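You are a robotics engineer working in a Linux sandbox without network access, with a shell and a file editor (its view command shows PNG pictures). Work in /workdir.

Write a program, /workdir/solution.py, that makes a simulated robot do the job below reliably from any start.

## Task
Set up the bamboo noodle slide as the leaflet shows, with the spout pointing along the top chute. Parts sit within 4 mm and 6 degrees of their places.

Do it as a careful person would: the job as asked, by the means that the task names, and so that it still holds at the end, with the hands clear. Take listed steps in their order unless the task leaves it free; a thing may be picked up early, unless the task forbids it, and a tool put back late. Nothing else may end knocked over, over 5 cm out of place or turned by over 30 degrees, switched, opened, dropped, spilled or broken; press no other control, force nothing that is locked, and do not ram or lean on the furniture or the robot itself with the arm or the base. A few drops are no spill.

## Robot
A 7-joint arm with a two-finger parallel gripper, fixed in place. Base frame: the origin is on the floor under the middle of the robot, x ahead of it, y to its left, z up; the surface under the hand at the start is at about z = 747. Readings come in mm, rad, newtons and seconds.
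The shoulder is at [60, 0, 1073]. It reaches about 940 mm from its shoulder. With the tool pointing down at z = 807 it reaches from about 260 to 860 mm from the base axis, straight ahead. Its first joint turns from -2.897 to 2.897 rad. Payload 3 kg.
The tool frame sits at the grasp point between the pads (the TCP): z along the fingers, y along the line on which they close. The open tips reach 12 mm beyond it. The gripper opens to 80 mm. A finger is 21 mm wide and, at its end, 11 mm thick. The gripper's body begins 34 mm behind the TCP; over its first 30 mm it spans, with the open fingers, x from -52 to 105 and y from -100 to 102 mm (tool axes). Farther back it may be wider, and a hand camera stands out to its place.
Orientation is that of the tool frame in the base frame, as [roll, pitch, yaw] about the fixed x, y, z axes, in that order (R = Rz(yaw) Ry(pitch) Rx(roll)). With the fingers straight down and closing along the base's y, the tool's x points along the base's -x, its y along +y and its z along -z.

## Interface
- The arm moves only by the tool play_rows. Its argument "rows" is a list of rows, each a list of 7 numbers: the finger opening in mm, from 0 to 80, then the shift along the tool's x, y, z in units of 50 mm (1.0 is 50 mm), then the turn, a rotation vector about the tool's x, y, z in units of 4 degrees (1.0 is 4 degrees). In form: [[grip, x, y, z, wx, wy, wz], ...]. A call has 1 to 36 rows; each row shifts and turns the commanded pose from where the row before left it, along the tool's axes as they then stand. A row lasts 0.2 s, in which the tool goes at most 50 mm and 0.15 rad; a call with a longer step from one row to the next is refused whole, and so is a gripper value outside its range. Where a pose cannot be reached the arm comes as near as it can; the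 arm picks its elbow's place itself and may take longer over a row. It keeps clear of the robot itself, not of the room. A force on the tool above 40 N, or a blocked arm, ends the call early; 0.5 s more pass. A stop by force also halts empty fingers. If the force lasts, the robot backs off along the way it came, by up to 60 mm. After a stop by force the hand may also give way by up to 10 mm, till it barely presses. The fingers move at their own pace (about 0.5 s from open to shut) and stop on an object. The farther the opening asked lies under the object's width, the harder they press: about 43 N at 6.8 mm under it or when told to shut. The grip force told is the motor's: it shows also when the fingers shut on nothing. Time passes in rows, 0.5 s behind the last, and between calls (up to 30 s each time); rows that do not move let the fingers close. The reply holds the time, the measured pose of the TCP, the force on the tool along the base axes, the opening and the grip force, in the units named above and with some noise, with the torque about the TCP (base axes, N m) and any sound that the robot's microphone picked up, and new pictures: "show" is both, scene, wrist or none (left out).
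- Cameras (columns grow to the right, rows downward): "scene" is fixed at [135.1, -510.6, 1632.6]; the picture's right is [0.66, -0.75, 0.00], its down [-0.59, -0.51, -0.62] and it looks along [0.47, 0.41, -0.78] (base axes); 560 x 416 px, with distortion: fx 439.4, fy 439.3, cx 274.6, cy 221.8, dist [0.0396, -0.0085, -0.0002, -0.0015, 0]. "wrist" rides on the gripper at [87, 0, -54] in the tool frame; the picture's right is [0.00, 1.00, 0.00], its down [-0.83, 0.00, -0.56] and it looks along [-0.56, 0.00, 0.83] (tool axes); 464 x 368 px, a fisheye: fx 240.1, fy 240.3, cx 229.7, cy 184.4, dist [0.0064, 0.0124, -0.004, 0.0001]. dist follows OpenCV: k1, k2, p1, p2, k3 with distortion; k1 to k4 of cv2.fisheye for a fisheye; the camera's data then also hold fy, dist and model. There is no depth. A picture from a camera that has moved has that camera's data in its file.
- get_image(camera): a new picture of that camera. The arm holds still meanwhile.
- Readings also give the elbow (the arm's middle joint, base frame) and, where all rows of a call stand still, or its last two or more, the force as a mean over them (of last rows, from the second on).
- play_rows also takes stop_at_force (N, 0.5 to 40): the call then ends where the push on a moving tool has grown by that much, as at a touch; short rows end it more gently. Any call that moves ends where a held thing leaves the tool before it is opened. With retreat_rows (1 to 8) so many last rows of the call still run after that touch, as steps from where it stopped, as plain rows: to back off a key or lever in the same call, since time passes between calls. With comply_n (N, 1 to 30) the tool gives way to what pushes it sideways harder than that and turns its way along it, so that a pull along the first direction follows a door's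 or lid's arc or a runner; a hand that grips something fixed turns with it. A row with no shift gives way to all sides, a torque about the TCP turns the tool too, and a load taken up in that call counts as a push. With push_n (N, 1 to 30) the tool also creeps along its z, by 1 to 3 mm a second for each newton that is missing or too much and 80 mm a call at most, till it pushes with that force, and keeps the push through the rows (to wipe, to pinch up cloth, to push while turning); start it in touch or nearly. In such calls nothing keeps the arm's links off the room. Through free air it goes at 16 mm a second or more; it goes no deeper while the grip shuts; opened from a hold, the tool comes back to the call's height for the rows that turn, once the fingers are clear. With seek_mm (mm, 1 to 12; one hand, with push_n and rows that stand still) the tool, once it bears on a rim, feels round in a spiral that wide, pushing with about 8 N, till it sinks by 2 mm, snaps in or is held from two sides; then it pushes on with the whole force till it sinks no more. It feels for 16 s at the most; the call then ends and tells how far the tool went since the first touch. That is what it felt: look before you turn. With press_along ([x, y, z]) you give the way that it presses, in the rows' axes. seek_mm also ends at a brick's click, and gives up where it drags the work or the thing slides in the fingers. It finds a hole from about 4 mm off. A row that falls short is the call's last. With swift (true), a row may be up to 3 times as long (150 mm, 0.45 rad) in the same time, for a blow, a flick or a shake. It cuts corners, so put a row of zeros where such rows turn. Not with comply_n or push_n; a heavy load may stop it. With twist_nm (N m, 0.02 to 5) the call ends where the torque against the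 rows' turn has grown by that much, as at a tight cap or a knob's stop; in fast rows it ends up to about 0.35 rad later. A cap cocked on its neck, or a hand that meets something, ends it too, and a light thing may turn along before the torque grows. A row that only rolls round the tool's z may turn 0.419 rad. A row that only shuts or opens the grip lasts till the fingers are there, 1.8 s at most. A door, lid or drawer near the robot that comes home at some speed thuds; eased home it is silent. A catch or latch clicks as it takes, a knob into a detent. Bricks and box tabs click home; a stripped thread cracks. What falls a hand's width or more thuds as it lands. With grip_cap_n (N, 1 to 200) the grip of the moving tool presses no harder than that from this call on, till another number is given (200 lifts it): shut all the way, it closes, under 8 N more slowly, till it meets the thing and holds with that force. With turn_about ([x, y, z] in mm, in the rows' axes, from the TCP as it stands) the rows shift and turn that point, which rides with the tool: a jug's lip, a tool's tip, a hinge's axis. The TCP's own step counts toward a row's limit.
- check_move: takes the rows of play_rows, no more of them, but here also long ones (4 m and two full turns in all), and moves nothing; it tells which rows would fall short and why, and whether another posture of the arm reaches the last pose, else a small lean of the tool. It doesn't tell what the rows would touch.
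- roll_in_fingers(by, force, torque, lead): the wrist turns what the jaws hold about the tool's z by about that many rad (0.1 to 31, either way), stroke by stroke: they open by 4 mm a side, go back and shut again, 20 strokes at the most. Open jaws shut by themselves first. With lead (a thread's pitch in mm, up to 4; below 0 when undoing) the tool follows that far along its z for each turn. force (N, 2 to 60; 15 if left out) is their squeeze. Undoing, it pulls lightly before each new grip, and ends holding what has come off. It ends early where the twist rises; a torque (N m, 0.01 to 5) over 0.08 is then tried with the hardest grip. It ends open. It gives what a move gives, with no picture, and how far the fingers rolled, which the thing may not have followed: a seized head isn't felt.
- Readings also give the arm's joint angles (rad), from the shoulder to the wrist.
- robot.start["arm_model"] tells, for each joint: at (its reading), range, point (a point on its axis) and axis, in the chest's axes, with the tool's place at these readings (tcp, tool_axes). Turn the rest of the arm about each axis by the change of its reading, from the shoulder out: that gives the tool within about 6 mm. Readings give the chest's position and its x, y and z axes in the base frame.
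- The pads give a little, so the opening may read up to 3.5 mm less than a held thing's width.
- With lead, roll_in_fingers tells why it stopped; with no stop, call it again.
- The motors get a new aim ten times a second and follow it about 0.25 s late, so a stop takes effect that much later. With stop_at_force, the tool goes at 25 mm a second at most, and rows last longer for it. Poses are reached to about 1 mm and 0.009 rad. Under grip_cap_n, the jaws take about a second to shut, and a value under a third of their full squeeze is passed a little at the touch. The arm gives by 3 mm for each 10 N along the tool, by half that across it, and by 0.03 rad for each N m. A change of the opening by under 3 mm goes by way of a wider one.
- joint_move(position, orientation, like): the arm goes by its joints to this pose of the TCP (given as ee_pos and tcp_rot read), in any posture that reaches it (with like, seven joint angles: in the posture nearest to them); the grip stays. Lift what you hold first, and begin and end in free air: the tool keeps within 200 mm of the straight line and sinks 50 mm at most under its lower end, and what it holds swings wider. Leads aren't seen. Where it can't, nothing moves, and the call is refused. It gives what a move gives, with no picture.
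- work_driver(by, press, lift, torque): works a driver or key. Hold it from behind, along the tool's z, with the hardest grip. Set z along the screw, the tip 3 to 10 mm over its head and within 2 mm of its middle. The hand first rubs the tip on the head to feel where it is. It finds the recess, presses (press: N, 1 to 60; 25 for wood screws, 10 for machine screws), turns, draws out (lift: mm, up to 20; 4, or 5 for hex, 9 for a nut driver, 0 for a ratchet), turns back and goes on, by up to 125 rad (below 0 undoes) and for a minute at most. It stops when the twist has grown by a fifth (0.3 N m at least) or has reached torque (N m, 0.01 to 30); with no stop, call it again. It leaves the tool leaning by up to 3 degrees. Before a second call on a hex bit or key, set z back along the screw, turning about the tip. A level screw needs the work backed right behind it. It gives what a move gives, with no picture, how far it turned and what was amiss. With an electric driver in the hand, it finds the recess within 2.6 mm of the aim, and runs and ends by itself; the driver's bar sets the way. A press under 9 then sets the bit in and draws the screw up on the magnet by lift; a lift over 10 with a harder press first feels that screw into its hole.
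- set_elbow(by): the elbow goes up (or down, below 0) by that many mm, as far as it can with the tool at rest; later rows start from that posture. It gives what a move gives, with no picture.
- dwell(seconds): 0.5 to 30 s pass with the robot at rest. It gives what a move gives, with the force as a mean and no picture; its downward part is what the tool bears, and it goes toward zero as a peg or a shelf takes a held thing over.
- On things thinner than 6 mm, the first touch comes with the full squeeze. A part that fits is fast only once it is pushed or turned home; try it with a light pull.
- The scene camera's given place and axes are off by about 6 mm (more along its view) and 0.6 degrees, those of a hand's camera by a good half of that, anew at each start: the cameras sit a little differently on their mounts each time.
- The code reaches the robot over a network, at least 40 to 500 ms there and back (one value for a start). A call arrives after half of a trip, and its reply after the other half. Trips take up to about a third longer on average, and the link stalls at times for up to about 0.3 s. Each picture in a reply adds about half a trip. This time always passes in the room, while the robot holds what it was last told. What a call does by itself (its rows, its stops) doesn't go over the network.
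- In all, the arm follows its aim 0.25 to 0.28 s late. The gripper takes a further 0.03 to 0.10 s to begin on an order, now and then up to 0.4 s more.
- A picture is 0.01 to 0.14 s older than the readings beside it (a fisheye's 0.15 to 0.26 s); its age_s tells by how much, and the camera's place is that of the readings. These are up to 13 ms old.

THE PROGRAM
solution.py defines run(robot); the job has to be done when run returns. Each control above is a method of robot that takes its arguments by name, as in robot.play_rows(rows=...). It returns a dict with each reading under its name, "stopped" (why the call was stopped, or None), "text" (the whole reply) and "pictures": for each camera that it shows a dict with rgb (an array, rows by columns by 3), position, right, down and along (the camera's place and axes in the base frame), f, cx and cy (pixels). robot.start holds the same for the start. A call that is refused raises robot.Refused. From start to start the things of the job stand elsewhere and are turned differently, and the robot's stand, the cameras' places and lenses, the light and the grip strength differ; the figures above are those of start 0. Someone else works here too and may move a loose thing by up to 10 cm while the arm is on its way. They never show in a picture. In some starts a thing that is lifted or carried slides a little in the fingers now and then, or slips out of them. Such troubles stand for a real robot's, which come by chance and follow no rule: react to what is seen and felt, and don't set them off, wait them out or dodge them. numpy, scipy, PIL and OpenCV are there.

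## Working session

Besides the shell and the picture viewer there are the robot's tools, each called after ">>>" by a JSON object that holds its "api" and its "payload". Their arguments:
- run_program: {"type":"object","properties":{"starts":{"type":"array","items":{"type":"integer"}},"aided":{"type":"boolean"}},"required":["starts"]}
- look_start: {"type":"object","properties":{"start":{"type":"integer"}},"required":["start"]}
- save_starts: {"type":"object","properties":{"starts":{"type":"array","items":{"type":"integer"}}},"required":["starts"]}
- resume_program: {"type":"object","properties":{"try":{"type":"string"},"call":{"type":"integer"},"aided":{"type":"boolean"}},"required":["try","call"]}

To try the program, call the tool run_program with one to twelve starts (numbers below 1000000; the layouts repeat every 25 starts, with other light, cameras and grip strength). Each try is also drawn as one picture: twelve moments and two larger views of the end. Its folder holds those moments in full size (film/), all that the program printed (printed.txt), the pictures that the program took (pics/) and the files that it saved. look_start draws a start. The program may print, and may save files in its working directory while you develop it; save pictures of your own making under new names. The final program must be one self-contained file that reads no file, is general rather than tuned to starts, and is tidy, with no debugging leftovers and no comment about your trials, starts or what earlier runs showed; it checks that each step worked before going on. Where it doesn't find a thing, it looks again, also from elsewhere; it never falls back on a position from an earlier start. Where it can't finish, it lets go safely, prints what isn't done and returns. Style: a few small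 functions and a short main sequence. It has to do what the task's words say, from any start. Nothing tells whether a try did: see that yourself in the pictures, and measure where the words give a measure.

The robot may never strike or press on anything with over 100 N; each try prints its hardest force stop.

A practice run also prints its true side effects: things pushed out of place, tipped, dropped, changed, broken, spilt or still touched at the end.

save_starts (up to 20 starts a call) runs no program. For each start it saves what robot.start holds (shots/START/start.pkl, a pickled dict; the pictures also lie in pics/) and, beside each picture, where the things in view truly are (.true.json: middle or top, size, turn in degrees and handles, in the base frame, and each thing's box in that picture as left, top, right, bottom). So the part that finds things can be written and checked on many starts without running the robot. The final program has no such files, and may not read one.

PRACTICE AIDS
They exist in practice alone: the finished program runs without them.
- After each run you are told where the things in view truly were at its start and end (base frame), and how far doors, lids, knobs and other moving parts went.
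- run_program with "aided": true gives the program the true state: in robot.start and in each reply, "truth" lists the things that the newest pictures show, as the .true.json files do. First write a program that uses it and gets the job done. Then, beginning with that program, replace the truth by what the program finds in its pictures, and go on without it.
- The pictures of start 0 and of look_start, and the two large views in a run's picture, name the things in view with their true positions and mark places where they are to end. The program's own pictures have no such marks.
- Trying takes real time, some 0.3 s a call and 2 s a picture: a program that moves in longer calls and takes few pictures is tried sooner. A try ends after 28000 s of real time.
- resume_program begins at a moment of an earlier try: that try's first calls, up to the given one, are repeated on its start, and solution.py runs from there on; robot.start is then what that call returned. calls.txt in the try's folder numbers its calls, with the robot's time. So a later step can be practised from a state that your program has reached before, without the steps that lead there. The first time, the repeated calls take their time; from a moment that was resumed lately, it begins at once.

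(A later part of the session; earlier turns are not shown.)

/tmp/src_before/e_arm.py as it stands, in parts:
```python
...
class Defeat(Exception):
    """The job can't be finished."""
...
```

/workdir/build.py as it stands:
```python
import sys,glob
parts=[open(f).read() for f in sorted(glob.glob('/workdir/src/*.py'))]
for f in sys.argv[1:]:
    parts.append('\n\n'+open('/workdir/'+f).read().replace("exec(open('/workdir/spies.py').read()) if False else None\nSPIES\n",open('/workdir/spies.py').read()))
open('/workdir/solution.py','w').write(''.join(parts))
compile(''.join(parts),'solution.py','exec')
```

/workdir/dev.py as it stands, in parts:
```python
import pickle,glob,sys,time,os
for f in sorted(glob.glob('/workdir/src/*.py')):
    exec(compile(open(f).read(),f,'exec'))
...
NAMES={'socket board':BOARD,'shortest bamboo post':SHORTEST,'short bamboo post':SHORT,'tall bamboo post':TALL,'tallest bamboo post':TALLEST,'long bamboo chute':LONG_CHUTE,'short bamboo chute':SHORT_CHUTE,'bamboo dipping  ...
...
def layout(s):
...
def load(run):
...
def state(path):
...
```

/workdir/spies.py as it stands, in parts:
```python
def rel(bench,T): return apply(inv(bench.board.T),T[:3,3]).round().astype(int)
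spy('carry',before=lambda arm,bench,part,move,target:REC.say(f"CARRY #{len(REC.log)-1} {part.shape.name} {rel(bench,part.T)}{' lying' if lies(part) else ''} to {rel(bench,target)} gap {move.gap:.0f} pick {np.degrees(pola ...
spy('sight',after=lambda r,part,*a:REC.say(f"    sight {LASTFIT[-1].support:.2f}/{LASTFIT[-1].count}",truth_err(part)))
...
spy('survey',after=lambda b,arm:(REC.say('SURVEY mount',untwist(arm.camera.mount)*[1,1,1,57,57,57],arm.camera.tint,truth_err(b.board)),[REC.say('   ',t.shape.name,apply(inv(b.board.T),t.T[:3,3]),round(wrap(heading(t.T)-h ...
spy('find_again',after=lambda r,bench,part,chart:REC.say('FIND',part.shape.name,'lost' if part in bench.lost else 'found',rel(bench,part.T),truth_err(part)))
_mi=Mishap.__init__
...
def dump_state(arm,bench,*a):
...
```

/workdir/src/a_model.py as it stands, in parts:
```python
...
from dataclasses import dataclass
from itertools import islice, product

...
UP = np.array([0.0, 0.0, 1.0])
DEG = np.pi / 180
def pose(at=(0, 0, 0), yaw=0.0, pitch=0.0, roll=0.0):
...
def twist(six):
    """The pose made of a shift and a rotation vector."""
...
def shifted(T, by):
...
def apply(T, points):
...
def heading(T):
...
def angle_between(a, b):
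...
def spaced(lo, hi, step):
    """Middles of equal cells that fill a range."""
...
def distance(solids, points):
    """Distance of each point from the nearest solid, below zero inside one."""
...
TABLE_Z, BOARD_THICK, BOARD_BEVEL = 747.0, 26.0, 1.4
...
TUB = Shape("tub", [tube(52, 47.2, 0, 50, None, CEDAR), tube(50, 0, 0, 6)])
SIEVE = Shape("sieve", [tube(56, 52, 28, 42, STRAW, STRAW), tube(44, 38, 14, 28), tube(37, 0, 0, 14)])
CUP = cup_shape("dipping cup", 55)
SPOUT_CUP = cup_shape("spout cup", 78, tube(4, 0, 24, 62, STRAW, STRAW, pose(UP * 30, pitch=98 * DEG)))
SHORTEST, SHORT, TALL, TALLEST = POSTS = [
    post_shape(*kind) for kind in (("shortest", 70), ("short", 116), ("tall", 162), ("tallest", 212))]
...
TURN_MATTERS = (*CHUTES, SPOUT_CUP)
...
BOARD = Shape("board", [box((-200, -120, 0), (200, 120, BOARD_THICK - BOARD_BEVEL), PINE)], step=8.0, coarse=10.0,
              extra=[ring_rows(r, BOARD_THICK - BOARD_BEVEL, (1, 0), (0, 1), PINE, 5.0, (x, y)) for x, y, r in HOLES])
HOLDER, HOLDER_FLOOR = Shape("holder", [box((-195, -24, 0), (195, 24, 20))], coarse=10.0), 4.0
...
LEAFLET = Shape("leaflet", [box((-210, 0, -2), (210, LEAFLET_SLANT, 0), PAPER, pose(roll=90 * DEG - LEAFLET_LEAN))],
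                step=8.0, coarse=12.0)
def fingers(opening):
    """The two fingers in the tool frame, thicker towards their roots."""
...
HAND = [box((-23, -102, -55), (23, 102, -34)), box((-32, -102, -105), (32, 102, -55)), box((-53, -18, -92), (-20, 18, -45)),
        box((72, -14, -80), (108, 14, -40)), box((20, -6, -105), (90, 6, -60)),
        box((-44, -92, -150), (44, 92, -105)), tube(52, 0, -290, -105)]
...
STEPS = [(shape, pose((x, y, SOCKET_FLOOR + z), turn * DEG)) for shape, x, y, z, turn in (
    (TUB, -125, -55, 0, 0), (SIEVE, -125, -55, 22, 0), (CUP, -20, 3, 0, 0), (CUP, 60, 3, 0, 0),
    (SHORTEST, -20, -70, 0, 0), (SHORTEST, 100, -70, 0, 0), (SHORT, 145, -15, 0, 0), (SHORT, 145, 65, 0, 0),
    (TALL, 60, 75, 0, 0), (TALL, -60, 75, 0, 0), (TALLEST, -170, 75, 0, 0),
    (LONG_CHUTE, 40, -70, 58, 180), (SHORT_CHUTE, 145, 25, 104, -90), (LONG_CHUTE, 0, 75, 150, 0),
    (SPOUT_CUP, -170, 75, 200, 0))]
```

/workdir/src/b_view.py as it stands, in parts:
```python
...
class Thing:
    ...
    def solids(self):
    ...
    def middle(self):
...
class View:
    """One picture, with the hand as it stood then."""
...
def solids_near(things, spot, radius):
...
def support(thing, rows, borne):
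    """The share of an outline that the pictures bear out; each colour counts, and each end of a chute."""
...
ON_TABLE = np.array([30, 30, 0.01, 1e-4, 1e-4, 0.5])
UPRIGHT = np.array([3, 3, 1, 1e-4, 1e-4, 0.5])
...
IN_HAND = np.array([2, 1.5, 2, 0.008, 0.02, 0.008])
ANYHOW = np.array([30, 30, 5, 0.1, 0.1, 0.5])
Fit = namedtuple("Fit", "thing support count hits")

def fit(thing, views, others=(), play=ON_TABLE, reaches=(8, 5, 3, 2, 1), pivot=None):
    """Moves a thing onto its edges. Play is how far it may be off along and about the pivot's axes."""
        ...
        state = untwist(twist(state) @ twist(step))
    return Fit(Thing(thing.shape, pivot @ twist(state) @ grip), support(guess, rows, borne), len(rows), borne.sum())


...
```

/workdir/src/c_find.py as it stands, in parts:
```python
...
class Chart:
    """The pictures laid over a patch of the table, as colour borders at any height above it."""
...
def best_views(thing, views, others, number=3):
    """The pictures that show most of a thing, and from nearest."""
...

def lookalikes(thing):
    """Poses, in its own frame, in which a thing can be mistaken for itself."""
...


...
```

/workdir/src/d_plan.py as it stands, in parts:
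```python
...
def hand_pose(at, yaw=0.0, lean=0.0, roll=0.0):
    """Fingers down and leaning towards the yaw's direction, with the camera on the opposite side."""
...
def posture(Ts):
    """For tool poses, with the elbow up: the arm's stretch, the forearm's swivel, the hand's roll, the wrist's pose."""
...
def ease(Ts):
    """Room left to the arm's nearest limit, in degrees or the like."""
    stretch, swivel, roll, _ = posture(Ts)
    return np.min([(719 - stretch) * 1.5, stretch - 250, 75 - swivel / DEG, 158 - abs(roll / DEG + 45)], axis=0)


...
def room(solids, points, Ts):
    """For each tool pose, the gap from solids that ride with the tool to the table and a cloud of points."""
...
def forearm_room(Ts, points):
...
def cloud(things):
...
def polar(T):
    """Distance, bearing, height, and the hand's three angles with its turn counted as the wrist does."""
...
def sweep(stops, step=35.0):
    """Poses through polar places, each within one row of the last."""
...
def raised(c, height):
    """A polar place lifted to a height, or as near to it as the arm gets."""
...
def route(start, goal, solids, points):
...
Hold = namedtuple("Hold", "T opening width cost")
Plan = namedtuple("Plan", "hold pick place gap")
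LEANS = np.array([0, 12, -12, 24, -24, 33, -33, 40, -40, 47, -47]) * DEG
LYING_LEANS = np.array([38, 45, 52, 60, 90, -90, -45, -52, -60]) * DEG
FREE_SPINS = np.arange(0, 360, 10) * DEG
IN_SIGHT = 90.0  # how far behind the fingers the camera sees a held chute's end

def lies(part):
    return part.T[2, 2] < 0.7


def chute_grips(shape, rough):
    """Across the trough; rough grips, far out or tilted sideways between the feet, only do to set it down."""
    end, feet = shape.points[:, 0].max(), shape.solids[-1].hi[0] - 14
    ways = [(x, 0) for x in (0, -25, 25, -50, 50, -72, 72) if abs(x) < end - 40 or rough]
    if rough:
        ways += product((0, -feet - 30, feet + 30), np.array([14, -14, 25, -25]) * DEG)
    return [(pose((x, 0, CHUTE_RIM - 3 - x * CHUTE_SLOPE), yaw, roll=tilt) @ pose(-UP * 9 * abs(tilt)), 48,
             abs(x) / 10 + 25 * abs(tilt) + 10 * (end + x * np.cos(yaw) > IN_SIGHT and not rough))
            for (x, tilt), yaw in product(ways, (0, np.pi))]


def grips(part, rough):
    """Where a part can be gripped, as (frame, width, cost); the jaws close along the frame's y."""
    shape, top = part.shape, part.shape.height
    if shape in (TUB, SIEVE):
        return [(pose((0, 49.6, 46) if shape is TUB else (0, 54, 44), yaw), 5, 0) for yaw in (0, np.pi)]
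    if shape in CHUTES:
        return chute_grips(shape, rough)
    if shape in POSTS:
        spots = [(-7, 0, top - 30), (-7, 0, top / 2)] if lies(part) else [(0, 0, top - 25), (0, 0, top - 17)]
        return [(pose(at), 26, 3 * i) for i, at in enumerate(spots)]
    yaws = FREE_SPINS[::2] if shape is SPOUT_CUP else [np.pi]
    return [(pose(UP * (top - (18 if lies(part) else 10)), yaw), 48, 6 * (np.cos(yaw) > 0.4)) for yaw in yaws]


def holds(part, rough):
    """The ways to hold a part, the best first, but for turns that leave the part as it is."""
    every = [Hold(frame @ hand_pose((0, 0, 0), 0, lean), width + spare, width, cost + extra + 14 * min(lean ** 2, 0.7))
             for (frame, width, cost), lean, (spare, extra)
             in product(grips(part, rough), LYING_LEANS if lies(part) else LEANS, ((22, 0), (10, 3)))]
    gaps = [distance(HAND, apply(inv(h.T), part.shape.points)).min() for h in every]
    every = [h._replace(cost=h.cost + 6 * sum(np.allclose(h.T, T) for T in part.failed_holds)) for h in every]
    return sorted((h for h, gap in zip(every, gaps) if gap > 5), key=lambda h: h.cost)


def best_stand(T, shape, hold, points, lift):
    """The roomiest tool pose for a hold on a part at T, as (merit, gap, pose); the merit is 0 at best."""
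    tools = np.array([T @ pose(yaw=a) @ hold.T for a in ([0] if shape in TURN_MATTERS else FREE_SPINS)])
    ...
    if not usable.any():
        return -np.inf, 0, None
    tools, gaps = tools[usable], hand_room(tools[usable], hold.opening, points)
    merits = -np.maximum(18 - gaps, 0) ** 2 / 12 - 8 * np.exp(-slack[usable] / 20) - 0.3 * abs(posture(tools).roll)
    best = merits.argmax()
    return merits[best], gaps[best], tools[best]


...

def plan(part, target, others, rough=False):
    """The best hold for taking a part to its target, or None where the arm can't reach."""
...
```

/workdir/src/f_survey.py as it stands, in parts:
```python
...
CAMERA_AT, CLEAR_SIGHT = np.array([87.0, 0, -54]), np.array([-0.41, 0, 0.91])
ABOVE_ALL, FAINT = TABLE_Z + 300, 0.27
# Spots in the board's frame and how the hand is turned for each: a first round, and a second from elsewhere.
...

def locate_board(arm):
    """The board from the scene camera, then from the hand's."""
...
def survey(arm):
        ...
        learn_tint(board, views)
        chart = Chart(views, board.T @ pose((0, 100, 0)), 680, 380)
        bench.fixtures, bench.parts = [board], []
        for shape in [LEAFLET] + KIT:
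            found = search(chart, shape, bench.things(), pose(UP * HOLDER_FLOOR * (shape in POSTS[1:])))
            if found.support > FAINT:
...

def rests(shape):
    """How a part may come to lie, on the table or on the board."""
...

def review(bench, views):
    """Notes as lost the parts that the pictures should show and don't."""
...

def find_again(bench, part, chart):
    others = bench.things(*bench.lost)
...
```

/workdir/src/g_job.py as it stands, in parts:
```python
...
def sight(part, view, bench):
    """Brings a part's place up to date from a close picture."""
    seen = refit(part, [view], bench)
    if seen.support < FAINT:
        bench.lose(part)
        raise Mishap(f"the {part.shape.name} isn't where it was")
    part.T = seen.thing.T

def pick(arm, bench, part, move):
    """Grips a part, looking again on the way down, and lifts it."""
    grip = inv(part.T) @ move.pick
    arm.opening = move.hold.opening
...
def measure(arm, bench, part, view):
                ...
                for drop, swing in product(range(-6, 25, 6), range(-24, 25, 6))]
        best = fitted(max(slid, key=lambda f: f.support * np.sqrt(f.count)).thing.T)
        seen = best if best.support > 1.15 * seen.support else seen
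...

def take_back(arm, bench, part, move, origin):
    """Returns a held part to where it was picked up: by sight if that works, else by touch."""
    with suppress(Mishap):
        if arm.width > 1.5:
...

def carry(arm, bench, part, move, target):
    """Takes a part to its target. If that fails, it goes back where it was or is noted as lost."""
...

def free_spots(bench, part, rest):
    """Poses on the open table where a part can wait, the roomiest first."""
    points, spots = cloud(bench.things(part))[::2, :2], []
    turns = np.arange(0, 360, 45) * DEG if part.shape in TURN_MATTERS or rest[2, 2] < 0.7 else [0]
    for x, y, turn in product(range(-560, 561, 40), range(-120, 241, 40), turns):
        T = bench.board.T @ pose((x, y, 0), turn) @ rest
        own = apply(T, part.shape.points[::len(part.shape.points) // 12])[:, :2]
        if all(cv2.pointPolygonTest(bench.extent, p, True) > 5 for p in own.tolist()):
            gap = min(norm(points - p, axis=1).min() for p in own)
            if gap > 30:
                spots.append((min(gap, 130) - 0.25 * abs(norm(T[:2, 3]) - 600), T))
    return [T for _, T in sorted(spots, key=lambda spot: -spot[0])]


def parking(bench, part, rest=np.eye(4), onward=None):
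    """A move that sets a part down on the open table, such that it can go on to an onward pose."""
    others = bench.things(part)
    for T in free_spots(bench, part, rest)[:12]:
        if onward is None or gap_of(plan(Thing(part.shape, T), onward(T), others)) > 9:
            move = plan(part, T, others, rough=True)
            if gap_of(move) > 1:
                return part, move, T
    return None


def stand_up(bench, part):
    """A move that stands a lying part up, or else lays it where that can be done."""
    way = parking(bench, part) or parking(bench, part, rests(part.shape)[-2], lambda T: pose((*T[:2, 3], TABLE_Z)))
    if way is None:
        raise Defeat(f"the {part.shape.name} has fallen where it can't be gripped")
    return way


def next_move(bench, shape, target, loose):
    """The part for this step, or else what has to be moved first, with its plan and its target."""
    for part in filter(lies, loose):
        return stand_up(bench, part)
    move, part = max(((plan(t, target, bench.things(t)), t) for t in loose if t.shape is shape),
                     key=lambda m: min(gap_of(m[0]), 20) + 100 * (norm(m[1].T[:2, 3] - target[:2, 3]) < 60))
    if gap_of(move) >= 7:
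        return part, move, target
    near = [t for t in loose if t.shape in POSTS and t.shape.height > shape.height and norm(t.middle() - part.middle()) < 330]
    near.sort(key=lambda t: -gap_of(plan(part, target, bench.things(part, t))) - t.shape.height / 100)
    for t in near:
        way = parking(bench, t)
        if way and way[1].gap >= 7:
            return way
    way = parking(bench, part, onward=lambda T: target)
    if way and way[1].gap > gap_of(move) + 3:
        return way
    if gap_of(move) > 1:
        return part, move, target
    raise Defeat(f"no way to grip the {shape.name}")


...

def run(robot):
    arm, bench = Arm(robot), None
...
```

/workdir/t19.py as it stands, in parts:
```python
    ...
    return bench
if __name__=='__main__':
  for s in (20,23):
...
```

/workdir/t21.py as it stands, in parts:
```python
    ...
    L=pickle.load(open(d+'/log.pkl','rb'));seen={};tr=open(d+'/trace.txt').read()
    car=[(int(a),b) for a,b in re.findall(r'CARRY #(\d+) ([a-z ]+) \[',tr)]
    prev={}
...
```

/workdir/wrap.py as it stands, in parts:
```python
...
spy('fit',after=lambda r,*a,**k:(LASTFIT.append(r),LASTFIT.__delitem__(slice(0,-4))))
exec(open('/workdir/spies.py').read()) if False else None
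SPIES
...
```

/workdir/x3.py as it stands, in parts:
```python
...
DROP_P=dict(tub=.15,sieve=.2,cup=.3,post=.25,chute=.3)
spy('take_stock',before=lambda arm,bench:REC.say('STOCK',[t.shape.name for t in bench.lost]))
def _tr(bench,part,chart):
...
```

```bash
cd /workdir && python - <<'E'
def sub(p,old,new,cnt=1):
    s=open(p).read();assert old in s,(p,old);open(p,'w').write(s.replace(old,new) if cnt==0 else s.replace(old,new,cnt))
def between(p,a,b,new):
    s=open(p).read();i=s.index(a);j=s.index(b,i) if b else len(s);open(p,'w').write(s[:i]+new+s[j:])
B,C,D,F,G=('src/'+n+'.py' for n in ('b_view','c_find','d_plan','f_survey','g_job'))
sub(B,'"thing support count hits"','"thing support count merit"')
sub(B,'''    return Fit(Thing(thing.shape, pivot @ twist(state) @ grip), support(guess, rows, borne), len(rows), borne.sum())''',
'''    share = support(guess, rows, borne)
    return Fit(Thing(thing.shape, pivot @ twist(state) @ grip), share, len(rows), share * borne.sum())


def best_of(fits):
    return max(fits, key=lambda f: f.merit, default=Fit(None, 0.0, 0, 0.0))''')
sub(B,'ANYHOW = np','LEANING = np.array([3, 3, 2, 0.03, 0.03, 0.1])\nANYHOW = np')
between(C,'def lookalikes',None,'''def lies(part):
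    return part.T[2, 2] < 0.7


def lookalikes(thing):
    """Poses, in its own frame, in which a thing can be mistaken for itself."""
    shape, flips = thing.shape, [np.eye(4)]
    if shape in CHUTES:
        return [pose((x, 0, 0), yaw) for x in (-14, -7, 0, 7, 14) for yaw in (0, np.pi)]
    if lies(thing):
        flips.append(pose(UP * shape.height, roll=np.pi))
    if shape is SPOUT_CUP:
        return [T @ pose(yaw=yaw) for T in flips for yaw in np.arange(0, 360, 12) * DEG]
    return [pose(UP * z) @ T for T in flips for z in ((-12, -6, 0, 6, 12) if lies(thing) else [0])]


def settle(thing, views, others, play):
    """The best fit near a rough pose."""
    trials = [fit(Thing(thing.shape, thing.T @ T), views, others, play, (4, 2)) for T in lookalikes(thing)]
    return fit(best_of(trials).thing, views, others, play, (3, 2, 1))


def overlaps(thing, others):
    """Whether a thing would share its space with one of the others."""
    points, near = thing.points()[::2], [t for t in others if norm(t.middle() - thing.middle()) < 400]
    return any((distance(t.solids(), points) < (-3 if t.shape is BOARD else 1)).mean() > 0.03 for t in near)


def floats(thing, others):
    points = thing.points()
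    return points[:, 2].min() > TABLE_Z + 6 and distance(solids_near(others, thing.middle(), 150), points).min() > 5


def search(chart, shape, others, rests, play=ON_TABLE):
    """The likeliest thing of a shape that lies as one of the rest poses says and isn't one of the others."""
    guesses = []
    for rest in rests:
        yaw_step = 360 if rest[2, 2] ** 2 > 0.999 and shape not in (LEAFLET, *CHUTES) else min(500 / shape.size, 12)
        guesses += islice((g for g in chart.guesses(shape, rest, yaw_step, 40) if not overlaps(g, others)), 4)
    fits = [fit(g, best_views(g, chart.views, others), others, play, (8, 5, 3, 2)) for g in guesses]
    fits = [f for f in fits if not overlaps(f.thing, others) and not floats(f.thing, others)]
    fits = sorted(fits, key=lambda f: -f.merit)[:2 + len(rests) // 6]
    return best_of(settle(f.thing, best_views(f.thing, chart.views, others), others, play) for f in fits)
''')
between(D,'LYING_LEANS =','FREE_SPINS','''RIGHTING_LEANS = np.array([36, 40, 44, 48, 54]) * DEG
CROSSWISE_LEANS = np.array([0, 14, -14, 26, -26]) * DEG
''')
between(D,'def lies(part)','def chute_grips','')
between(D,'def grips(part','def best_stand','''def grips(shape, rough):
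    """Where a standing part can be gripped, as (frame, width, cost); the jaws close along the frame's y."""
    top = shape.height
    if shape in (TUB, SIEVE):
        return [(pose((0, 49.6, 46) if shape is TUB else (0, 54, 44), yaw), 5, 0) for yaw in (0, np.pi)]
    if shape in CHUTES:
        return chute_grips(shape, rough)
    if shape in POSTS:
        return [(pose(UP * (top - 25)), 26, 0), (pose(UP * (top - 17)), 26, 3)]
    yaws = FREE_SPINS[::2] if shape is SPOUT_CUP else [np.pi]
    return [(pose(UP * (top - 10), yaw), 48, 6 * (np.cos(yaw) > 0.4)) for yaw in yaws]


def fallen_grips(shape):
    """Grips on a fallen post or cup with their leans: aslant at an end to right it, or crosswise to fetch it."""
    top, width = shape.height, 2 * shape.solids[0].outer
    if shape in POSTS:
        ends, off_axis = [pose(UP * (top - 22))], 6.5
    else:
        ends, off_axis = [pose(UP * (top - 10)), pose(UP * 10, pitch=np.pi)], 2
    ways = [(T @ pose(yaw=yaw) @ pose((-off_axis, 0, 0)), RIGHTING_LEANS, 0)
            for T, yaw in product(ends, FREE_SPINS[::3] if shape is SPOUT_CUP else [0])]
    ways += [(pose(UP * z, yaw, -90 * DEG) @ pose(UP * 4, turn), CROSSWISE_LEANS, 4 + abs(z - top / 2) / 15)
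             for z, turn in product(spaced(4, top - 12 * (shape in POSTS) - 4, 22), (0, np.pi))
             for yaw in (FREE_SPINS[::3] if shape is SPOUT_CUP else [0])]
    return [((T, width, cost), lean) for T, leans, cost in ways for lean in leans]


def holds(part, rough):
    """The ways to hold a part, the best first, but for turns that leave the part as it is."""
    fallen = lies(part) and part.shape in (*POSTS, CUP, SPOUT_CUP)
    ways, found = fallen_grips(part.shape) if fallen else product(grips(part.shape, rough), LEANS), []
    for ((frame, width, cost), lean), (spare, extra) in product(ways, ((22, 0), (10, 3))):
        T = frame @ hand_pose((0, 0, 0), 0, lean)
        own = apply(inv(T), part.shape.points)
        if distance(HAND, own).min() > 5 and not (fallen and distance(fingers(width + spare), own).min() < 1):
            failures = sum(np.allclose(T, failed) for failed in part.failed_holds)
            found.append(Hold(T, width + spare, width, cost + extra + 14 * min(lean ** 2, 0.7) + 6 * failures))
    return sorted(found, key=lambda hold: hold.cost)


''')
between(D,'def plan(part',None,'''def stands(T, shape, every, others):
    """Gives a function from a hold's number to its best stand on a part at T."""
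    points, lift = cloud(others), lift_height(T, others)
    near = points[norm(points[:, :2] - T[:2, 3], axis=1) < 200 + 2 * (points[:, 2] - TABLE_Z)]
    return cache(lambda i: best_stand(T, shape, every[i], near, lift))


def plans(part, targets, others, rough=False):
    """For each target, the best way of taking a part there; its gap is below zero where there is none."""
    every = holds(part, rough)
    pick = stands(part.T, part.shape, every, others)
    for target in targets:
        place, best, top = stands(target, part.shape, every, others), Plan(part, target, None, None, None, -99), -np.inf
        for i, hold in enumerate(every):
            if -hold.cost > top and pick(i).merit - hold.cost > top and pick(i).merit + place(i).merit - hold.cost > top:
                top = pick(i).merit + place(i).merit - hold.cost
                best = Plan(part, target, hold, pick(i).tool, place(i).tool, min(pick(i).gap, place(i).gap))
        yield best


def plan(part, target, others):
    return next(plans(part, [target], others))
''')
sub(D,'Plan = namedtuple("Plan", "hold pick place gap")','Stand = namedtuple("Stand", "merit gap tool")\nPlan = namedtuple("Plan", "part target hold pick place gap")')
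sub(D,'''at T, as (merit, gap, pose); the merit is 0 at best."""''','''at T; its merit is 0 at best."""''')
sub(D,'return -np.inf, 0, None','return Stand(-np.inf, 0, None)')
sub(D,'return merits[best], gaps[best], tools[best]','return Stand(merits[best], gaps[best], tools[best])')
sub('src/a_model.py','from itertools','from functools import cache\nfrom itertools')
sub(F,"search(chart, shape, bench.things(), pose(UP * HOLDER_FLOOR * (shape in POSTS[1:])))","search(chart, shape, bench.things(), [pose(UP * HOLDER_FLOOR * (shape in POSTS[1:]))])")
between(F,'def rests(shape)','def review','''def refit(part, views, bench):
    others, play = bench.things(part), UPRIGHT if angle_between(part.T[:3, 2], UP) < DEG else LEANING
    return fit(part, best_views(part, views, others), others, play, (6, 4, 2, 1))


''')
between(F,'def find_again',None,'''def rests(shape, tilts, levels):
    """Poses in which a part leans by one of the tilts (degrees), its lowest point at one of the levels."""
    ways = [pose(pitch=tilt * DEG) @ pose(-shape.middle) for tilt in tilts]
    return [shifted(T, UP * (z - apply(T, shape.points)[:, 2].min())) for T in ways for z in levels]


def usual_rests(shape):
    return rests(shape, [0] if shape in (TUB, SIEVE, *CHUTES) else [0, 90], [0, BOARD_THICK])


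def odd_rests(shape):
    """A fallen part may lean on something or lie on top of it."""
    tilts = [-22, -10, 0, 10, 22] if shape in CHUTES else [0, 14, 28, 42]
    if shape not in (TUB, SIEVE, *CHUTES):
        tilts = [0, 20, 45, 68, 80, 90, 100, 112, 180]
    return rests(shape, tilts, [2, 16, 32, 50])


def in_sockets(bench, part, views):
    """Fits of a part in the empty places that would take it."""
    shape, others = part.shape, bench.things(*bench.lost)
    spots = [bench.board.T @ spot for kind, spot in STEPS if kind is shape or kind in POSTS and shape in POSTS]
    if shape in POSTS:
        spots += [bench.fixtures[-1].T @ pose((x, 0, HOLDER_FLOOR)) for x in range(-168, 169, 56)]
    guesses = [Thing(shape, T) for T in spots]
    return [settle(g, best_views(g, views, others), others, UPRIGHT) for g in guesses
            if not any(norm(t.T[:3, 3] - g.T[:3, 3]) < 10 for t in others)]


def find_near(arm, bench, part, spot):
    """Looks round a spot from three sides for a lost part, and tells whether it is there."""
    spot, others = np.r_[spot[:2], TABLE_Z], bench.things(*bench.lost)
    views = look_at(arm, [(spot, turn) for turn in (0, 70, -70)], others, TABLE_Z + 260)
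    if not views:
        return False
    review(bench, views)
    chart, others = Chart(views, pose(spot), 220, 220), bench.things(*bench.lost)
    seen = best_of([search(chart, part.shape, others, usual_rests(part.shape), ANYHOW), *in_sockets(bench, part, views)])
    if seen.support < CLEAR:
        seen = best_of([seen, search(chart, part.shape, others, odd_rests(part.shape), ANYHOW)])
    if seen.support < FAIR or seen.count < 60:
        return False
    T = seen.thing.T
    part.T = pose(T[:3, 3], heading(T)) if angle_between(T[:3, 2], UP) < 4 * DEG else T
    bench.lost.remove(part)
    return True


def find_again(arm, bench, part):
    """Looks for a lost part where it was last, then all over the table, then from elsewhere."""
    if find_near(arm, bench, part, part.middle()):
        return
    views = []
    for spots in ROUNDS:
        views += look_at(arm, spots_of(bench.board, spots), bench.things(*bench.lost))
        review(bench, views)
        guess = search(whole_chart(bench.board, views), part.shape, bench.things(*bench.lost), usual_rests(part.shape), ANYHOW)
        if guess.thing and find_near(arm, bench, part, guess.thing.middle()):
            return
    raise Defeat(f"the {part.shape.name} wasn't found")
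''')
sub(F,'ABOVE_ALL, FAINT = TABLE_Z + 300, 0.27','ABOVE_ALL = TABLE_Z + 300\nFAINT, FAIR, CLEAR = 0.27, 0.42, 0.75  # shares of an outline that the pictures bear out')
sub(F,'chart = Chart(views, board.T @ pose((0, 100, 0)), 680, 380)','chart = whole_chart(board, views)')
sub(F,'def locate_board','''def whole_chart(board, views):
    return Chart(views, board.T @ pose((0, 100, 0)), 680, 380)


def locate_board''')
sub(G,'''    seen = refit(part, [view], bench)
    if seen.support < FAINT:''','''    seen = refit(part, [view], bench)
    if part.shape in TURN_MATTERS and seen.support < CLEAR:
        seen = best_of([seen, settle(part, [view], bench.things(part), UPRIGHT)])
    if seen.support < FAINT:''')
sub(G,"max(slid, key=lambda f: f.support * np.sqrt(f.count)).thing.T","best_of(slid).thing.T")
sub(G,'def pick(arm, bench, part, move):\n    """Grips a part, looking again on the way down, and lifts it."""\n    grip = inv(part.T) @ move.pick','def pick(arm, bench, move):\n    """Grips a part, looking again on the way down, and lifts it."""\n    part, grip = move.part, inv(move.part.T) @ move.pick')
sub(G,'def take_back(arm, bench, part, move, origin):\n    """Returns a held part to where it was picked up: by sight if that works, else by touch."""\n','def take_back(arm, bench, move, origin):\n    """Returns a held part to where it was picked up: by sight if that works, else by touch."""\n    part = move.part\n')
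between(G,'def carry(','def free_spots','''def carry(arm, bench, move):
    """Takes a part to its target. If that fails, it goes back where it was or is noted as lost."""
    part, origin = move.part, move.part.T
    try:
        pick(arm, bench, move)
        origin = part.T
        put(arm, bench, part, move.hold, move.target)
    except Mishap:
        if arm.load:
            take_back(arm, bench, move, origin)
        if part not in bench.lost:
            part.failed_holds += (move.hold.T,)
        raise


# ---------------------------------------------------------------- choosing the next move

TIGHT, ROOMY = 1, 8  # gaps round the hand that will just do, and that are enough


''')
between(G,'def parking(','def run(robot)','''def parking(bench, part, rest=np.eye(4), onward=None):
    """A plan that sets a part down on the open table, such that it can go on to an onward pose."""
    others, best = bench.things(part), Plan(part, None, None, None, None, -99)
    for move in plans(part, free_spots(bench, part, rest)[:40], others, rough=True):
        if onward and move.gap > best.gap:
            next_gap = plan(Thing(part.shape, move.target), onward(move.target), others).gap
            move = move._replace(gap=min(move.gap, next_gap))
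        best = max(best, move, key=lambda m: m.gap)
        if best.gap > ROOMY + 2:
            break
    return best


def first_roomy(moves):
    """The first plan with enough room, or else the roomiest."""
    tried = []
    for move in moves:
        if move.gap >= ROOMY:
            return move
        tried.append(move)
    best = max(tried, key=lambda m: m.gap)
    if best.gap < TIGHT:
        raise Defeat(f"no way to grip the {tried[0].part.shape.name}")
    return best


def ways_to_clear(bench, part):
    """Plans that stand a stray part on the table, or else lay it where that can be done."""
    yield parking(bench, part)
    if lies(part) and part.shape in (*POSTS, CUP, SPOUT_CUP):
        yield parking(bench, part, rests(part.shape, [90], [0])[0], lambda T: pose((*T[:2, 3], TABLE_Z)))


def ways_to_place(bench, shape, target, loose):
    """Plans for a step: the direct one, then moving a taller post out of the way, then gripping the part anew."""
    direct = max((plan(t, target, bench.things(t)) for t in loose if t.shape is shape),
                 key=lambda m: min(m.gap, 20) + 100 * strays(m.part))
    part = direct.part
    yield direct
    if lies(part):
        yield from ways_to_clear(bench, part)
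    near = [t for t in loose if t.shape in POSTS and t.shape.height > shape.height and norm(t.middle() - part.middle()) < 330]
    for post in sorted(near, key=lambda t: -plan(part, target, bench.things(part, t)).gap - t.shape.height / 100):
        if post.T[2, 3] > TABLE_Z + 2:
            yield parking(bench, post)
    yield parking(bench, part, onward=lambda T: target)


def strays(part):
    """Whether a loose part has tipped or come to rest on top of something."""
    return part.T[2, 2] < 0.99 or part.T[2, 3] > TABLE_Z + HOLDER_FLOOR + 2.5


def next_move(bench):
    """The plan for the first step that isn't done, or for what has to be moved before it."""
    placed = bench.placed()
    shape, spot = STEPS[placed.index(None)]
    loose = [t for t in bench.parts if t not in placed]
    for part in loose:
        if strays(part) and part.shape is not shape:
            return first_roomy(ways_to_clear(bench, part))
    return first_roomy(ways_to_place(bench, shape, bench.board.T @ spot, loose))


def build(arm, bench):
    """Does the first step that isn't done, again and again, until all are and a last look agrees."""
    in_doubt, most_done, rounds_left = False, 0, PATIENCE
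    while rounds_left:
        try:
            if in_doubt:
                in_doubt = False
                review(bench, look_at(arm, spots_of(bench.board, ROUNDS[0]), bench.things()))
            while bench.lost:
                find_again(arm, bench, max(bench.lost, key=lambda t: t.shape.size))
            if None in bench.placed():
                carry(arm, bench, next_move(bench))
            else:
                review(bench, look_at(arm, spots_of(bench.board, OVER_BOARD), bench.things()))
                if not bench.lost:
                    return
        except Mishap as mishap:
            print(f"Trying again: {mishap}")
            in_doubt = not bench.lost
        done = len(STEPS) - bench.placed().count(None)
        most_done, rounds_left = max(most_done, done), PATIENCE if done > most_done else rounds_left - 1
    raise Defeat("no headway")


''')
sub(G,'TIGHT, ROOMY = 1, 8 ','PATIENCE = 12  # moves and mishaps in a row that finish no step\nTIGHT, ROOMY = 1, 8 ')
sub('spies.py','before=lambda arm,bench,part,move,target:REC.say(f"CARRY #{len(REC.log)-1} {part.shape.name} {rel(bench,part.T)}{\' lying\' if lies(part) else \'\'} to {rel(bench,target)}','before=lambda arm,bench,move:REC.say(f"CARRY #{len(REC.log)-1} {move.part.shape.name} {rel(bench,move.part.T)}{\' lying\' if lies(move.part) else \'\'} to {rel(bench,move.target)}')
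sub('spies.py',"spy('find_again',after=lambda r,bench,part,chart:REC.say('FIND',part.shape.name,'lost' if part in bench.lost else 'found',rel(bench,part.T),truth_err(part)))",
"""def _tr(bench,part): return [(rel(bench,pose(t['centre'])).tolist(),t['tilt']) for t in REC.last.get('truth',[]) if NAMES.get(t['name']) is part.shape]
spy('find_near',before=lambda arm,bench,part,spot:dump_state(arm,bench),after=lambda r,arm,bench,part,spot:REC.say(f'FIND #{len(REC.log)-1}',part.shape.name,'lost '+str(_tr(bench,part)) if part in bench.lost else 'found',rel(bench,part.T),truth_err(part)))""")
s=open('x3.py').read();open('x3.py','w').write(s[:s.index("spy('take_stock'")])
E
cat > t18.py <<'E'
from dev import *
def bench_of(s):
    b,P,leaf=layout(s);bench=Bench(b);bench.parts=list(P)
    bench.fixtures+=[leaf,holder_of([t for t in P if t.shape in POSTS[1:]])]
    bench.extent=cv2.convexHull(cloud(bench.things())[:, :2].astype(np.float32));return bench
def dry(bench,steps=30,every=False):
    out=[];n=0
    try:
        for n in range(steps):
            placed=bench.placed()
            if None not in placed: break
            shape,spot=STEPS[placed.index(None)]
            move=next_move(bench);part,T=move.part,move.target
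            r=route(shifted(move.pick,UP*30),shifted(move.place,UP*40),HAND+fingers(move.hold.width)+placed_(part.shape.solids,inv(move.hold.T)),cloud(bench.things(part)))
            final=np.allclose(T,bench.board.T@spot)
            c=np.degrees(polar(move.pick)[4:6]).round()
            if every or not final or move.gap<11 or r is None or abs(c[0])>30: out.append(('' if final else 'lay ' if T[2,2]<.7 else 'park ')+f"{part.shape.name.replace(' post','')}:{move.gap:.0f}/{c[0]:.0f}"+(f"/r{c[1]:.0f}" if c[1] else '')+(' NOROUTE' if r is None else ''))
            part.T=T
        else: out.append('...')
    except Defeat as e: out.append('DEFEAT '+str(e))
    return out
placed_=placed
if __name__=='__main__':
  for s in map(int,sys.argv[1:]):
    t0=time.time();out=dry(bench_of(s));print(s,round(time.time()-t0),'s',' | '.join(out),flush=True)
E
cat > t20.py <<'E'
from t18 import *
import re
def last_state(run):
    f=max(glob.glob(f'runs/{run}/state*.pkl'),key=lambda p:int(re.findall(r'state(\d+)',p)[0]));return state(f[5:-4])
if __name__=='__main__':
  for s in (12,13,22,23,3):
    bench,cam=last_state(f'020_start{s}');t0=time.time()
    print(s,dry(bench,3,True),round(time.time()-t0),flush=True)
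E
python t20.py
```

```text
12 ['park tall:28/0', 'park tall:30/0', 'DEFEAT no way to grip the short post'] 395
13 ['park tallest:30/0', 'park tall:25/0', 'shortest:12/-0', '...'] 163
Still running in the background as job /tmp/bash_jobs.1000/15884269eb75 (pid 5227).
```

```bash
cd /workdir && kill -- -$(cat /tmp/bash_jobs.1000/15884269eb75/pid); cat > ed.py <<'E'
def sub(p,old,new,cnt=1):
    s=open(p).read();assert old in s,(p,old);open(p,'w').write(s.replace(old,new) if cnt==0 else s.replace(old,new,cnt))
def between(p,a,b,new):
    s=open(p).read();i=s.index(a);j=s.index(b,i) if b else len(s);open(p,'w').write(s[:i]+new+s[j:])
A,B,C,D,E,F,G=('/workdir/src/'+n+'.py' for n in ('a_model','b_view','c_find','d_plan','e_arm','f_survey','g_job'))
E
python - <<'X'
from ed import *
between(G,'def ways_to_place','def strays','''def ways_to_place(bench, shape, target, loose):
    """Plans for a step: the direct one, moving something out of the way, or gripping the part anew."""
    direct = max((plan(t, target, bench.things(t)) for t in loose if t.shape is shape),
                 key=lambda m: (strays(m.part), min(m.gap, 20)))
    part = direct.part
    yield direct
    if lies(part):
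        yield from ways_to_clear(bench, part)

    def gap_without(*gone):
        others = bench.things(part, *gone)
        return next(plans(part, [part.T], others, rough=True)).gap if lies(part) else plan(part, target, others).gap

    near = [t for t in loose if t is not part and norm(t.middle() - part.middle()) < 330]
    gap_now, gaps = gap_without(), {t: gap_without(t) for t in near}
    towering = [t for t in near if t.shape.height > shape.height + 20 and t.T[2, 3] > TABLE_Z + 2]
    if gap_without(*towering) < max(gap_now, 0) + 3:
        towering = []
    for t in sorted(near, key=lambda t: -gaps[t] - t.shape.height / 100):
        if t in towering or gaps[t] >= ROOMY > gap_now:
            yield parking(bench, t)
    if not lies(part):
        yield parking(bench, part, onward=lambda T: target)


''')
sub(D,'''    best = merits.argmax()
    return Stand(merits[best], gaps[best], tools[best])''','''    best = merits.argmax()
    return Stand(merits[best] if gaps[best] > 0 else -np.inf, gaps[best], tools[best])''')
X
timeout 550 python t20.py
```

```text
12 ['lay short:2/-1', 'short:13/-46', 'tall:30/0', '...'] 57
13 ['lay shortest:2/2/r10', 'park shortest:2/-46', 'shortest:19/-0', '...'] 110
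22 ['lay shortest:2/-0/r10', 'lay shortest:3/-42', 'shortest:3/-50', '...'] 174
23 ['lay tall:8/-0', 'park tall:9/-36', 'DEFEAT no way to grip the sieve'] 80
3 ['lay dipping cup:10/-0/r10', 'park dipping cup:10/-54', 'dipping cup:19/-0', '...'] 86
```

```bash
cd /workdir && cat > t23.py <<'E'
from dev import *
far=Thing(BOARD,pose((0,900,747)));pts=cloud([far])
for shape in (SHORTEST,CUP):
  for r in (500,620,740):
    out=[]
    for turn in range(0,360,45):
        p=Thing(shape,pose((r,0,747),turn*DEG)@rests(shape,[90],[0])[0]);m=plan(p,pose((r,0,747)),[far])
        out.append(f'{m.gap:.0f}')
        if turn==180 and m.hold:
            for X in (m.pick,m.place): out.append(f"[{np.degrees(polar(X)[3:5]).round()} e{ease(X):.0f} f{room(fingers(m.hold.opening),pts,[X])[0]:.0f} h{room(HAND,pts,[X])[0]:.0f} a{forearm_room([X],pts)[0]:.0f}]")
    print(shape.name,r,*out)
  for h in holds(p,True)[:14]:
    tools=np.array([p.T@pose(yaw=a)@h.T for a in FREE_SPINS]);X=tools[tools[:,2,2].argmin()];Y=pose((r,0,747))@h.T
    if h.opening>h.width+15: print('   ',h.T[:3,3],np.degrees(np.arccos(-h.T[2,2])).round(),room(fingers(h.opening),pts,[X,Y]),room(HAND,pts,[X,Y]),ease([X,Y]))
E
python t23.py
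```

```text
shortest post 500 8 8 8 -99 -99 -99 8 8
shortest post 620 8 8 8 -99 -99 -99 8 8
shortest post 740 -99 -99 8 -99 2 [[180. -46.] e23 f4 h13 a12] [[110.  44.] e39 f30 h2 a30] -99 8 -99
    [-4.   0.  41.5] 90.0 [ 5. 30.] [ 30.  -66.5] [  68.38 -105.  ]
    [-4.   0.  41.5] 90.0 [ 5. 30.] [ 30.  -11.5] [  67.62 -105.  ]
    [-4.   0.  16.5] 90.0 [5. 6.] [ 30.  -91.5] [  66.88 -105.  ]
    [-4.   0.  16.5] 90.0 [5. 6.] [ 30.  -36.5] [  69.12 -105.  ]
    [-4.   0.  41.5] 104.0 [ 2.82 23.09] [ 29.68 -82.65] [  54.2 -105. ]
    [-4.   0.  41.5] 76.0 [ 2.82 28.41] [ 30.   -53.62] [  64.98 -105.  ]
    [-4.   0.  41.5] 76.0 [ 2.82 28.41] [29.68  0.96] [  60.66 -105.  ]
    [-4.   0.  41.5] 104.0 [ 2.82 23.09] [ 30.   -79.11] [  58.15 -105.  ]
    [-6.5  0.  48. ] 36.0 [ 3.95 30.  ] [ 3.07 16.88] [ -73.1 -105. ]
    [-4.   0.  16.5] 104.0 [ 2.82 -1.91] [  29.68 -107.65] [  51.5 -105. ]
    [-4.   0.  16.5] 76.0 [2.82 3.41] [ 30.   -78.62] [  64.46 -105.  ]
    [-4.   0.  16.5] 76.0 [2.82 3.41] [ 29.68 -24.04] [  61.39 -105.  ]
    [-4.   0.  16.5] 104.0 [ 2.82 -1.91] [  30.   -104.11] [  57.01 -105.  ]
    [-6.5  0.  48. ] 40.0 [ 3.74 30.  ] [7.83 9.22] [ -55.24 -105.  ]
dipping cup 500 10 10 10 -99 -99 -99 10 10
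dipping cup 620 10 10 10 -99 -99 -99 10 10
dipping cup 740 -99 -99 10 -99 -99 -99 10 -99
    [-4.    0.   15.75] 90.0 [16.    5.25] [ 30.   -92.25] [  67.29 -105.  ]
    [-4.    0.   15.75] 90.0 [16.    5.25] [ 30.   -37.25] [  68.71 -105.  ]
    [-4.    0.   39.25] 90.0 [16.   28.75] [ 30.   -68.75] [  68.69 -105.  ]
    [-4.    0.   39.25] 90.0 [16.   28.75] [ 30.   -13.75] [  67.31 -105.  ]
    [-2.  0. 45.] 36.0 [10.45 29.12] [ 9.57 13.88] [ -77.06 -105.  ]
    [ 2.  0. 10.] 144.0 [ 10.45 -23.68] [   9.57 -255.18] [ -16.54 -292.25]
    [-4.    0.   15.75] 104.0 [13.82 -2.66] [  30.  -108.4] [  52.61 -105.  ]
    [-4.    0.   15.75] 76.0 [13.82  2.66] [ 30.   -79.37] [  64.66 -105.  ]
    [-4.    0.   15.75] 76.0 [13.82  2.66] [ 30.   -24.79] [  61.32 -105.  ]
    [-4.    0.   15.75] 104.0 [13.82 -2.66] [  30.   -104.86] [  57.66 -105.  ]
    [-4.    0.   39.25] 104.0 [13.82 20.84] [ 30.  -84.9] [  55.08 -105.  ]
    [-4.    0.   39.25] 76.0 [13.82 26.16] [ 30.   -55.87] [  65.13 -105.  ]
    [-4.    0.   39.25] 76.0 [13.82 26.16] [30.   -1.29] [  60.64 -105.  ]
    [-4.    0.   39.25] 104.0 [13.82 20.84] [ 30.   -81.36] [  58.67 -105.  ]
```

```bash
cd /workdir && python - <<'X'
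from ed import *
between(G,'def free_spots','def parking','''def free_spots(bench, part, rest):
    """Poses on the open table where a part can wait: a few that lie well apart, the roomiest first."""
    points, spots = cloud(bench.things(part))[::2, :2], []
    turns = [0, 60, -60] if rest[2, 2] < 0.7 else range(0, 360, 45) if part.shape in TURN_MATTERS else [0]
    for x, y, turn in product(range(-560, 561, 40), range(-120, 241, 40), turns):
        at = apply(bench.board.T, (x, y, 0))
        T = pose(at, np.arctan2(at[1], at[0]) + turn * DEG) @ rest
        own = apply(T, part.shape.points[::len(part.shape.points) // 12])[:, :2]
        if all(cv2.pointPolygonTest(bench.extent, p, True) > 5 for p in own.tolist()):
            gap = min(norm(points - p, axis=1).min() for p in own)
            if gap > 30:
                spots.append((min(gap, 130) - 0.25 * abs(norm(at[:2]) - 600), turn, T))
    chosen = []
    for _, turn, T in sorted(spots, key=lambda spot: -spot[0]):
        if all(turn != other or norm(T[:3, 3] - U[:3, 3]) > 70 for other, U in chosen):
            chosen.append((turn, T))
    return [T for _, T in chosen[:32]]


''')
sub(G,'free_spots(bench, part, rest)[:40]','free_spots(bench, part, rest)')
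sub(G,'if best.gap > ROOMY + 2:','if best.gap >= ROOMY:')
sub(G,'TIGHT, ROOMY = 1, 8','TIGHT, ROOMY = 1, 7')
X
cat > t24.py <<'E'
from t20 import *
class FakeArm: pass
def offline_find(run,call,name,nviews=3):
    L=load(run);bench,cam=state(f'{run}/state{call}')
    return L,bench,cam
if __name__=='__main__':
  import re
  for run,name in (('020_start23','sieve'),('020_start16','tallest post'),('020_start20','tallest post'),('020_start12','short post'),('020_start3','dipping cup')):
    L=load(run);tr=open(f'runs/{run}/trace.txt').read();i=tr.index('DROP '+name)
    c0=int(re.findall(r'CARRY #(\d+)',tr[:i])[-1]);bench,cam=state(f'{run}/state{c0}')
    cd=int(re.findall(r'  #(\d+)',tr[:i])[-1]);V=[View(r,'wrist',cam) for n,k,r in L[cd+1:] if 'wrist' in r['pictures']][:3]
    rr=[r for n,k,r in L[cd+1:] if 'wrist' in r['pictures']][0]
    at=re.findall(r'CARRY #\d+ [a-z ]+\[([-\d ]+)\]',tr[:i])[-1];at=apply(bench.board.T,[float(x) for x in at.split()])
    part=min(bench.parts,key=lambda t:norm(t.T[:3,3]-at));bench.lose(part)
    import dev
    dev.look_at=lambda *a:V
    t0=time.time();ok=find_near(None,bench,part,np.array(L[cd][2]['ee_pos']))
    print(run,name,ok,part.middle(),np.degrees(np.arccos(part.T[2,2])).round(),[(t['centre'],t['tilt']) for t in rr['truth'] if NAMES.get(t['name']) is part.shape],[t.shape.name for t in bench.lost],round(time.time()-t0),flush=True)
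E
export OMP_NUM_THREADS=1 OPENBLAS_NUM_THREADS=1; timeout 550 python t20.py > o1.txt & python t24.py; wait; cat o1.txt
```

```text
020_start23 sieve True [536.79 133.26 809.8 ] 37.0 [([537.0, 133.0, 809.0], 37)] [] 14
020_start16 tallest post True [695.63   6.3  856.76] 0.0 [([696.0, 6.0, 857.0], 0)] [] 45
020_start20 tallest post True [422.5  642.6  857.66] 0.0 [([422.0, 641.0, 857.0], 0)] [] 52
020_start12 short post True [502.57 357.58 785.52] 91.0 [([501.0, 357.0, 786.0], 90), ([478.0, 281.0, 813.0], 0)] [] 30
020_start3 dipping cup True [ 585.29 -117.91  771.77] 90.0 [([586.0, -117.0, 771.0], 90), ([455.0, -267.0, 774.0], 0)] [] 3
12 ['lay short:1/13/r10', 'short:13/-36', 'tall:30/0', '...'] 40
13 ['lay shortest:2/-2/r-10', 'lay shortest:5/-36', 'park shortest:8/-50', '...'] 95
22 ['lay shortest:8/0', 'park shortest:8/-50 NOROUTE', 'shortest:19/-0', '...'] 27
23 ['DEFEAT no way to grip the tall post'] 28
3 ['lay dipping cup:10/-0/r10', 'park dipping cup:10/-54', 'dipping cup:19/-0', '...'] 18/workdir/src/c_find.py:54: RuntimeWarning: invalid value encountered in divide
  return total / len(rows)
```

```bash
cd /workdir && python - <<'X'
from ed import *
sub(G,'turns = [0, 60, -60] if','turns = range(-90, 91, 45) if')
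sub(G,'chosen[:32]','chosen[:48]')
sub(C,'return total / len(rows)','return total / max(len(rows), 1)')
sub(F,'0.27, 0.42, 0.75','0.27, 0.42, 0.65')
X
cat > t25.py <<'E'
from t20 import *
bench,cam=last_state('020_start22');dry(bench,1)
move=next_move(bench);part=move.part
a,b=shifted(move.pick,UP*30),shifted(move.place,UP*40);print(polar(a)*[1,57,1,57,57,57],polar(b)*[1,57,1,57,57,57],posture([a,b]).roll*57)
S=HAND+fingers(26)+placed_(part.shape.solids,inv(move.hold.T));pts=cloud(bench.things(part))
for h in (950,1050):
  for dr in (0,1):
    stops=[raised(polar(c),h) for c in (a,b)]
    if dr: stops[1:1]=[np.r_[min(c[0], 600), c[1], max(h, c[2]), c[3], 0, 0] for c in stops]
    ac=sweep(stops,15);P=posture(ac);print(h,dr,[round(s[2]) for s in stops],ease(ac)[::4].round(),(P.roll*57)[::4].round(),(P.swivel*57)[::4].round(),room(S,pts,ac).min(),forearm_room(ac,pts).min())
E
python t25.py
```

```text
[658.11  17.7  796.5   88.41 -49.74   0.  ] [651.49  16.57 835.     0.    39.79   0.  ] [-46.37   3.66]
950 0 [950, 856] [32. 47. 61. 73. 67. 54. 67.] [-56. -51. -45. -39. -34. -31.  -9.] [43. 28. 14.  2.  8. 21.  8.] 3.6440119350151328 30.0
950 1 [950, 950, 950, 856] [33. 59. 75. 75. 75. 75. 72.] [-58. -74. -73. -46. -19.   2.   4.] [42. 16.  0.  0.  0.  0.  3.] 14.814521736892232 30.0
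1050 0 [1050, 855] [32. 48. 61. 73. 67. 56. 69.] [-62. -55. -47. -39. -33. -29.  -7.] [42. 27. 14.  2.  8. 19.  6.] 4.476510611219595 30.0
1050 1 [1050, 1050, 1050, 855] [  34.   60.   75.   75.   75.   75.   74.   73. -101.] [ -65.  -78.  -73.  -46.  -19.    2.    2.    4. -182.] [ 41.  15.   0.   0.   0.   0.   1.   2. 175.] 14.814521736892246 30.0
```

```bash
cd /workdir && python - <<'X'
from ed import *
sub(D,'''    stretch, swivel, roll, _ = posture(Ts)
    return np.min([(719 - stretch) * 1.5, stretch - 250, 75 - swivel / DEG, 158 - abs(roll / DEG + 45)], axis=0)''',
'''    stretch, swivel, roll, wrist = posture(Ts)
    bend = angle_between(wrist[..., :3, 0], np.asarray(Ts)[..., :3, 2])
    return np.min([(719 - stretch) * 1.5, stretch - 250, 75 - swivel / DEG, 158 - abs(roll / DEG + 45), 2 * bend / DEG], axis=0)''')
X
export OMP_NUM_THREADS=1 OPENBLAS_NUM_THREADS=1; timeout 550 python t20.py > o1.txt & timeout 550 python t18.py 0 7 10 17 19 22; wait; cat o1.txt
```

```text
0 35 s shortest:8/-0 | park tallest:30/-0
7 43 s park tallest:30/-0 | park short:16/-24 | shortest:19/-40
10 64 s park tall:25/12 | park tall:27/-0 | park tallest:30/-0 | shortest:11/-33 | long chute:11/-12
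17 56 s shortest:8/-40 | park tallest:30/12 | park tall:30/12 | park short:27/12
19 50 s park tall:25/12 | shortest:9/-40 | park tallest:30/-0
22 43 s park spout cup:30/-0 | park tallest:30/-0
12 ['lay short:7/-1', 'short:13/-36', 'tall:30/0', '...'] 27
13 ['lay shortest:8/2/r10', 'park shortest:8/-50', 'shortest:19/-0', '...'] 43
22 ['lay shortest:7/0', 'park shortest:7/-50', 'shortest:19/-0', '...'] 22
23 ['lay tall:5/-0', 'park tall:9/-36', 'DEFEAT no way to grip the sieve'] 56
3 ['lay dipping cup:10/-0/r10', 'park dipping cup:10/-54', 'dipping cup:19/-0', '...'] 33
```

```bash
cd /workdir && sed -i 's/^DROP_P=.*/DROP_P=dict(tub=.2,sieve=.25,cup=.3,post=.2,chute=.35)/' x3.py && python build.py wrap.py x3.py
```

```text
(no output)
```

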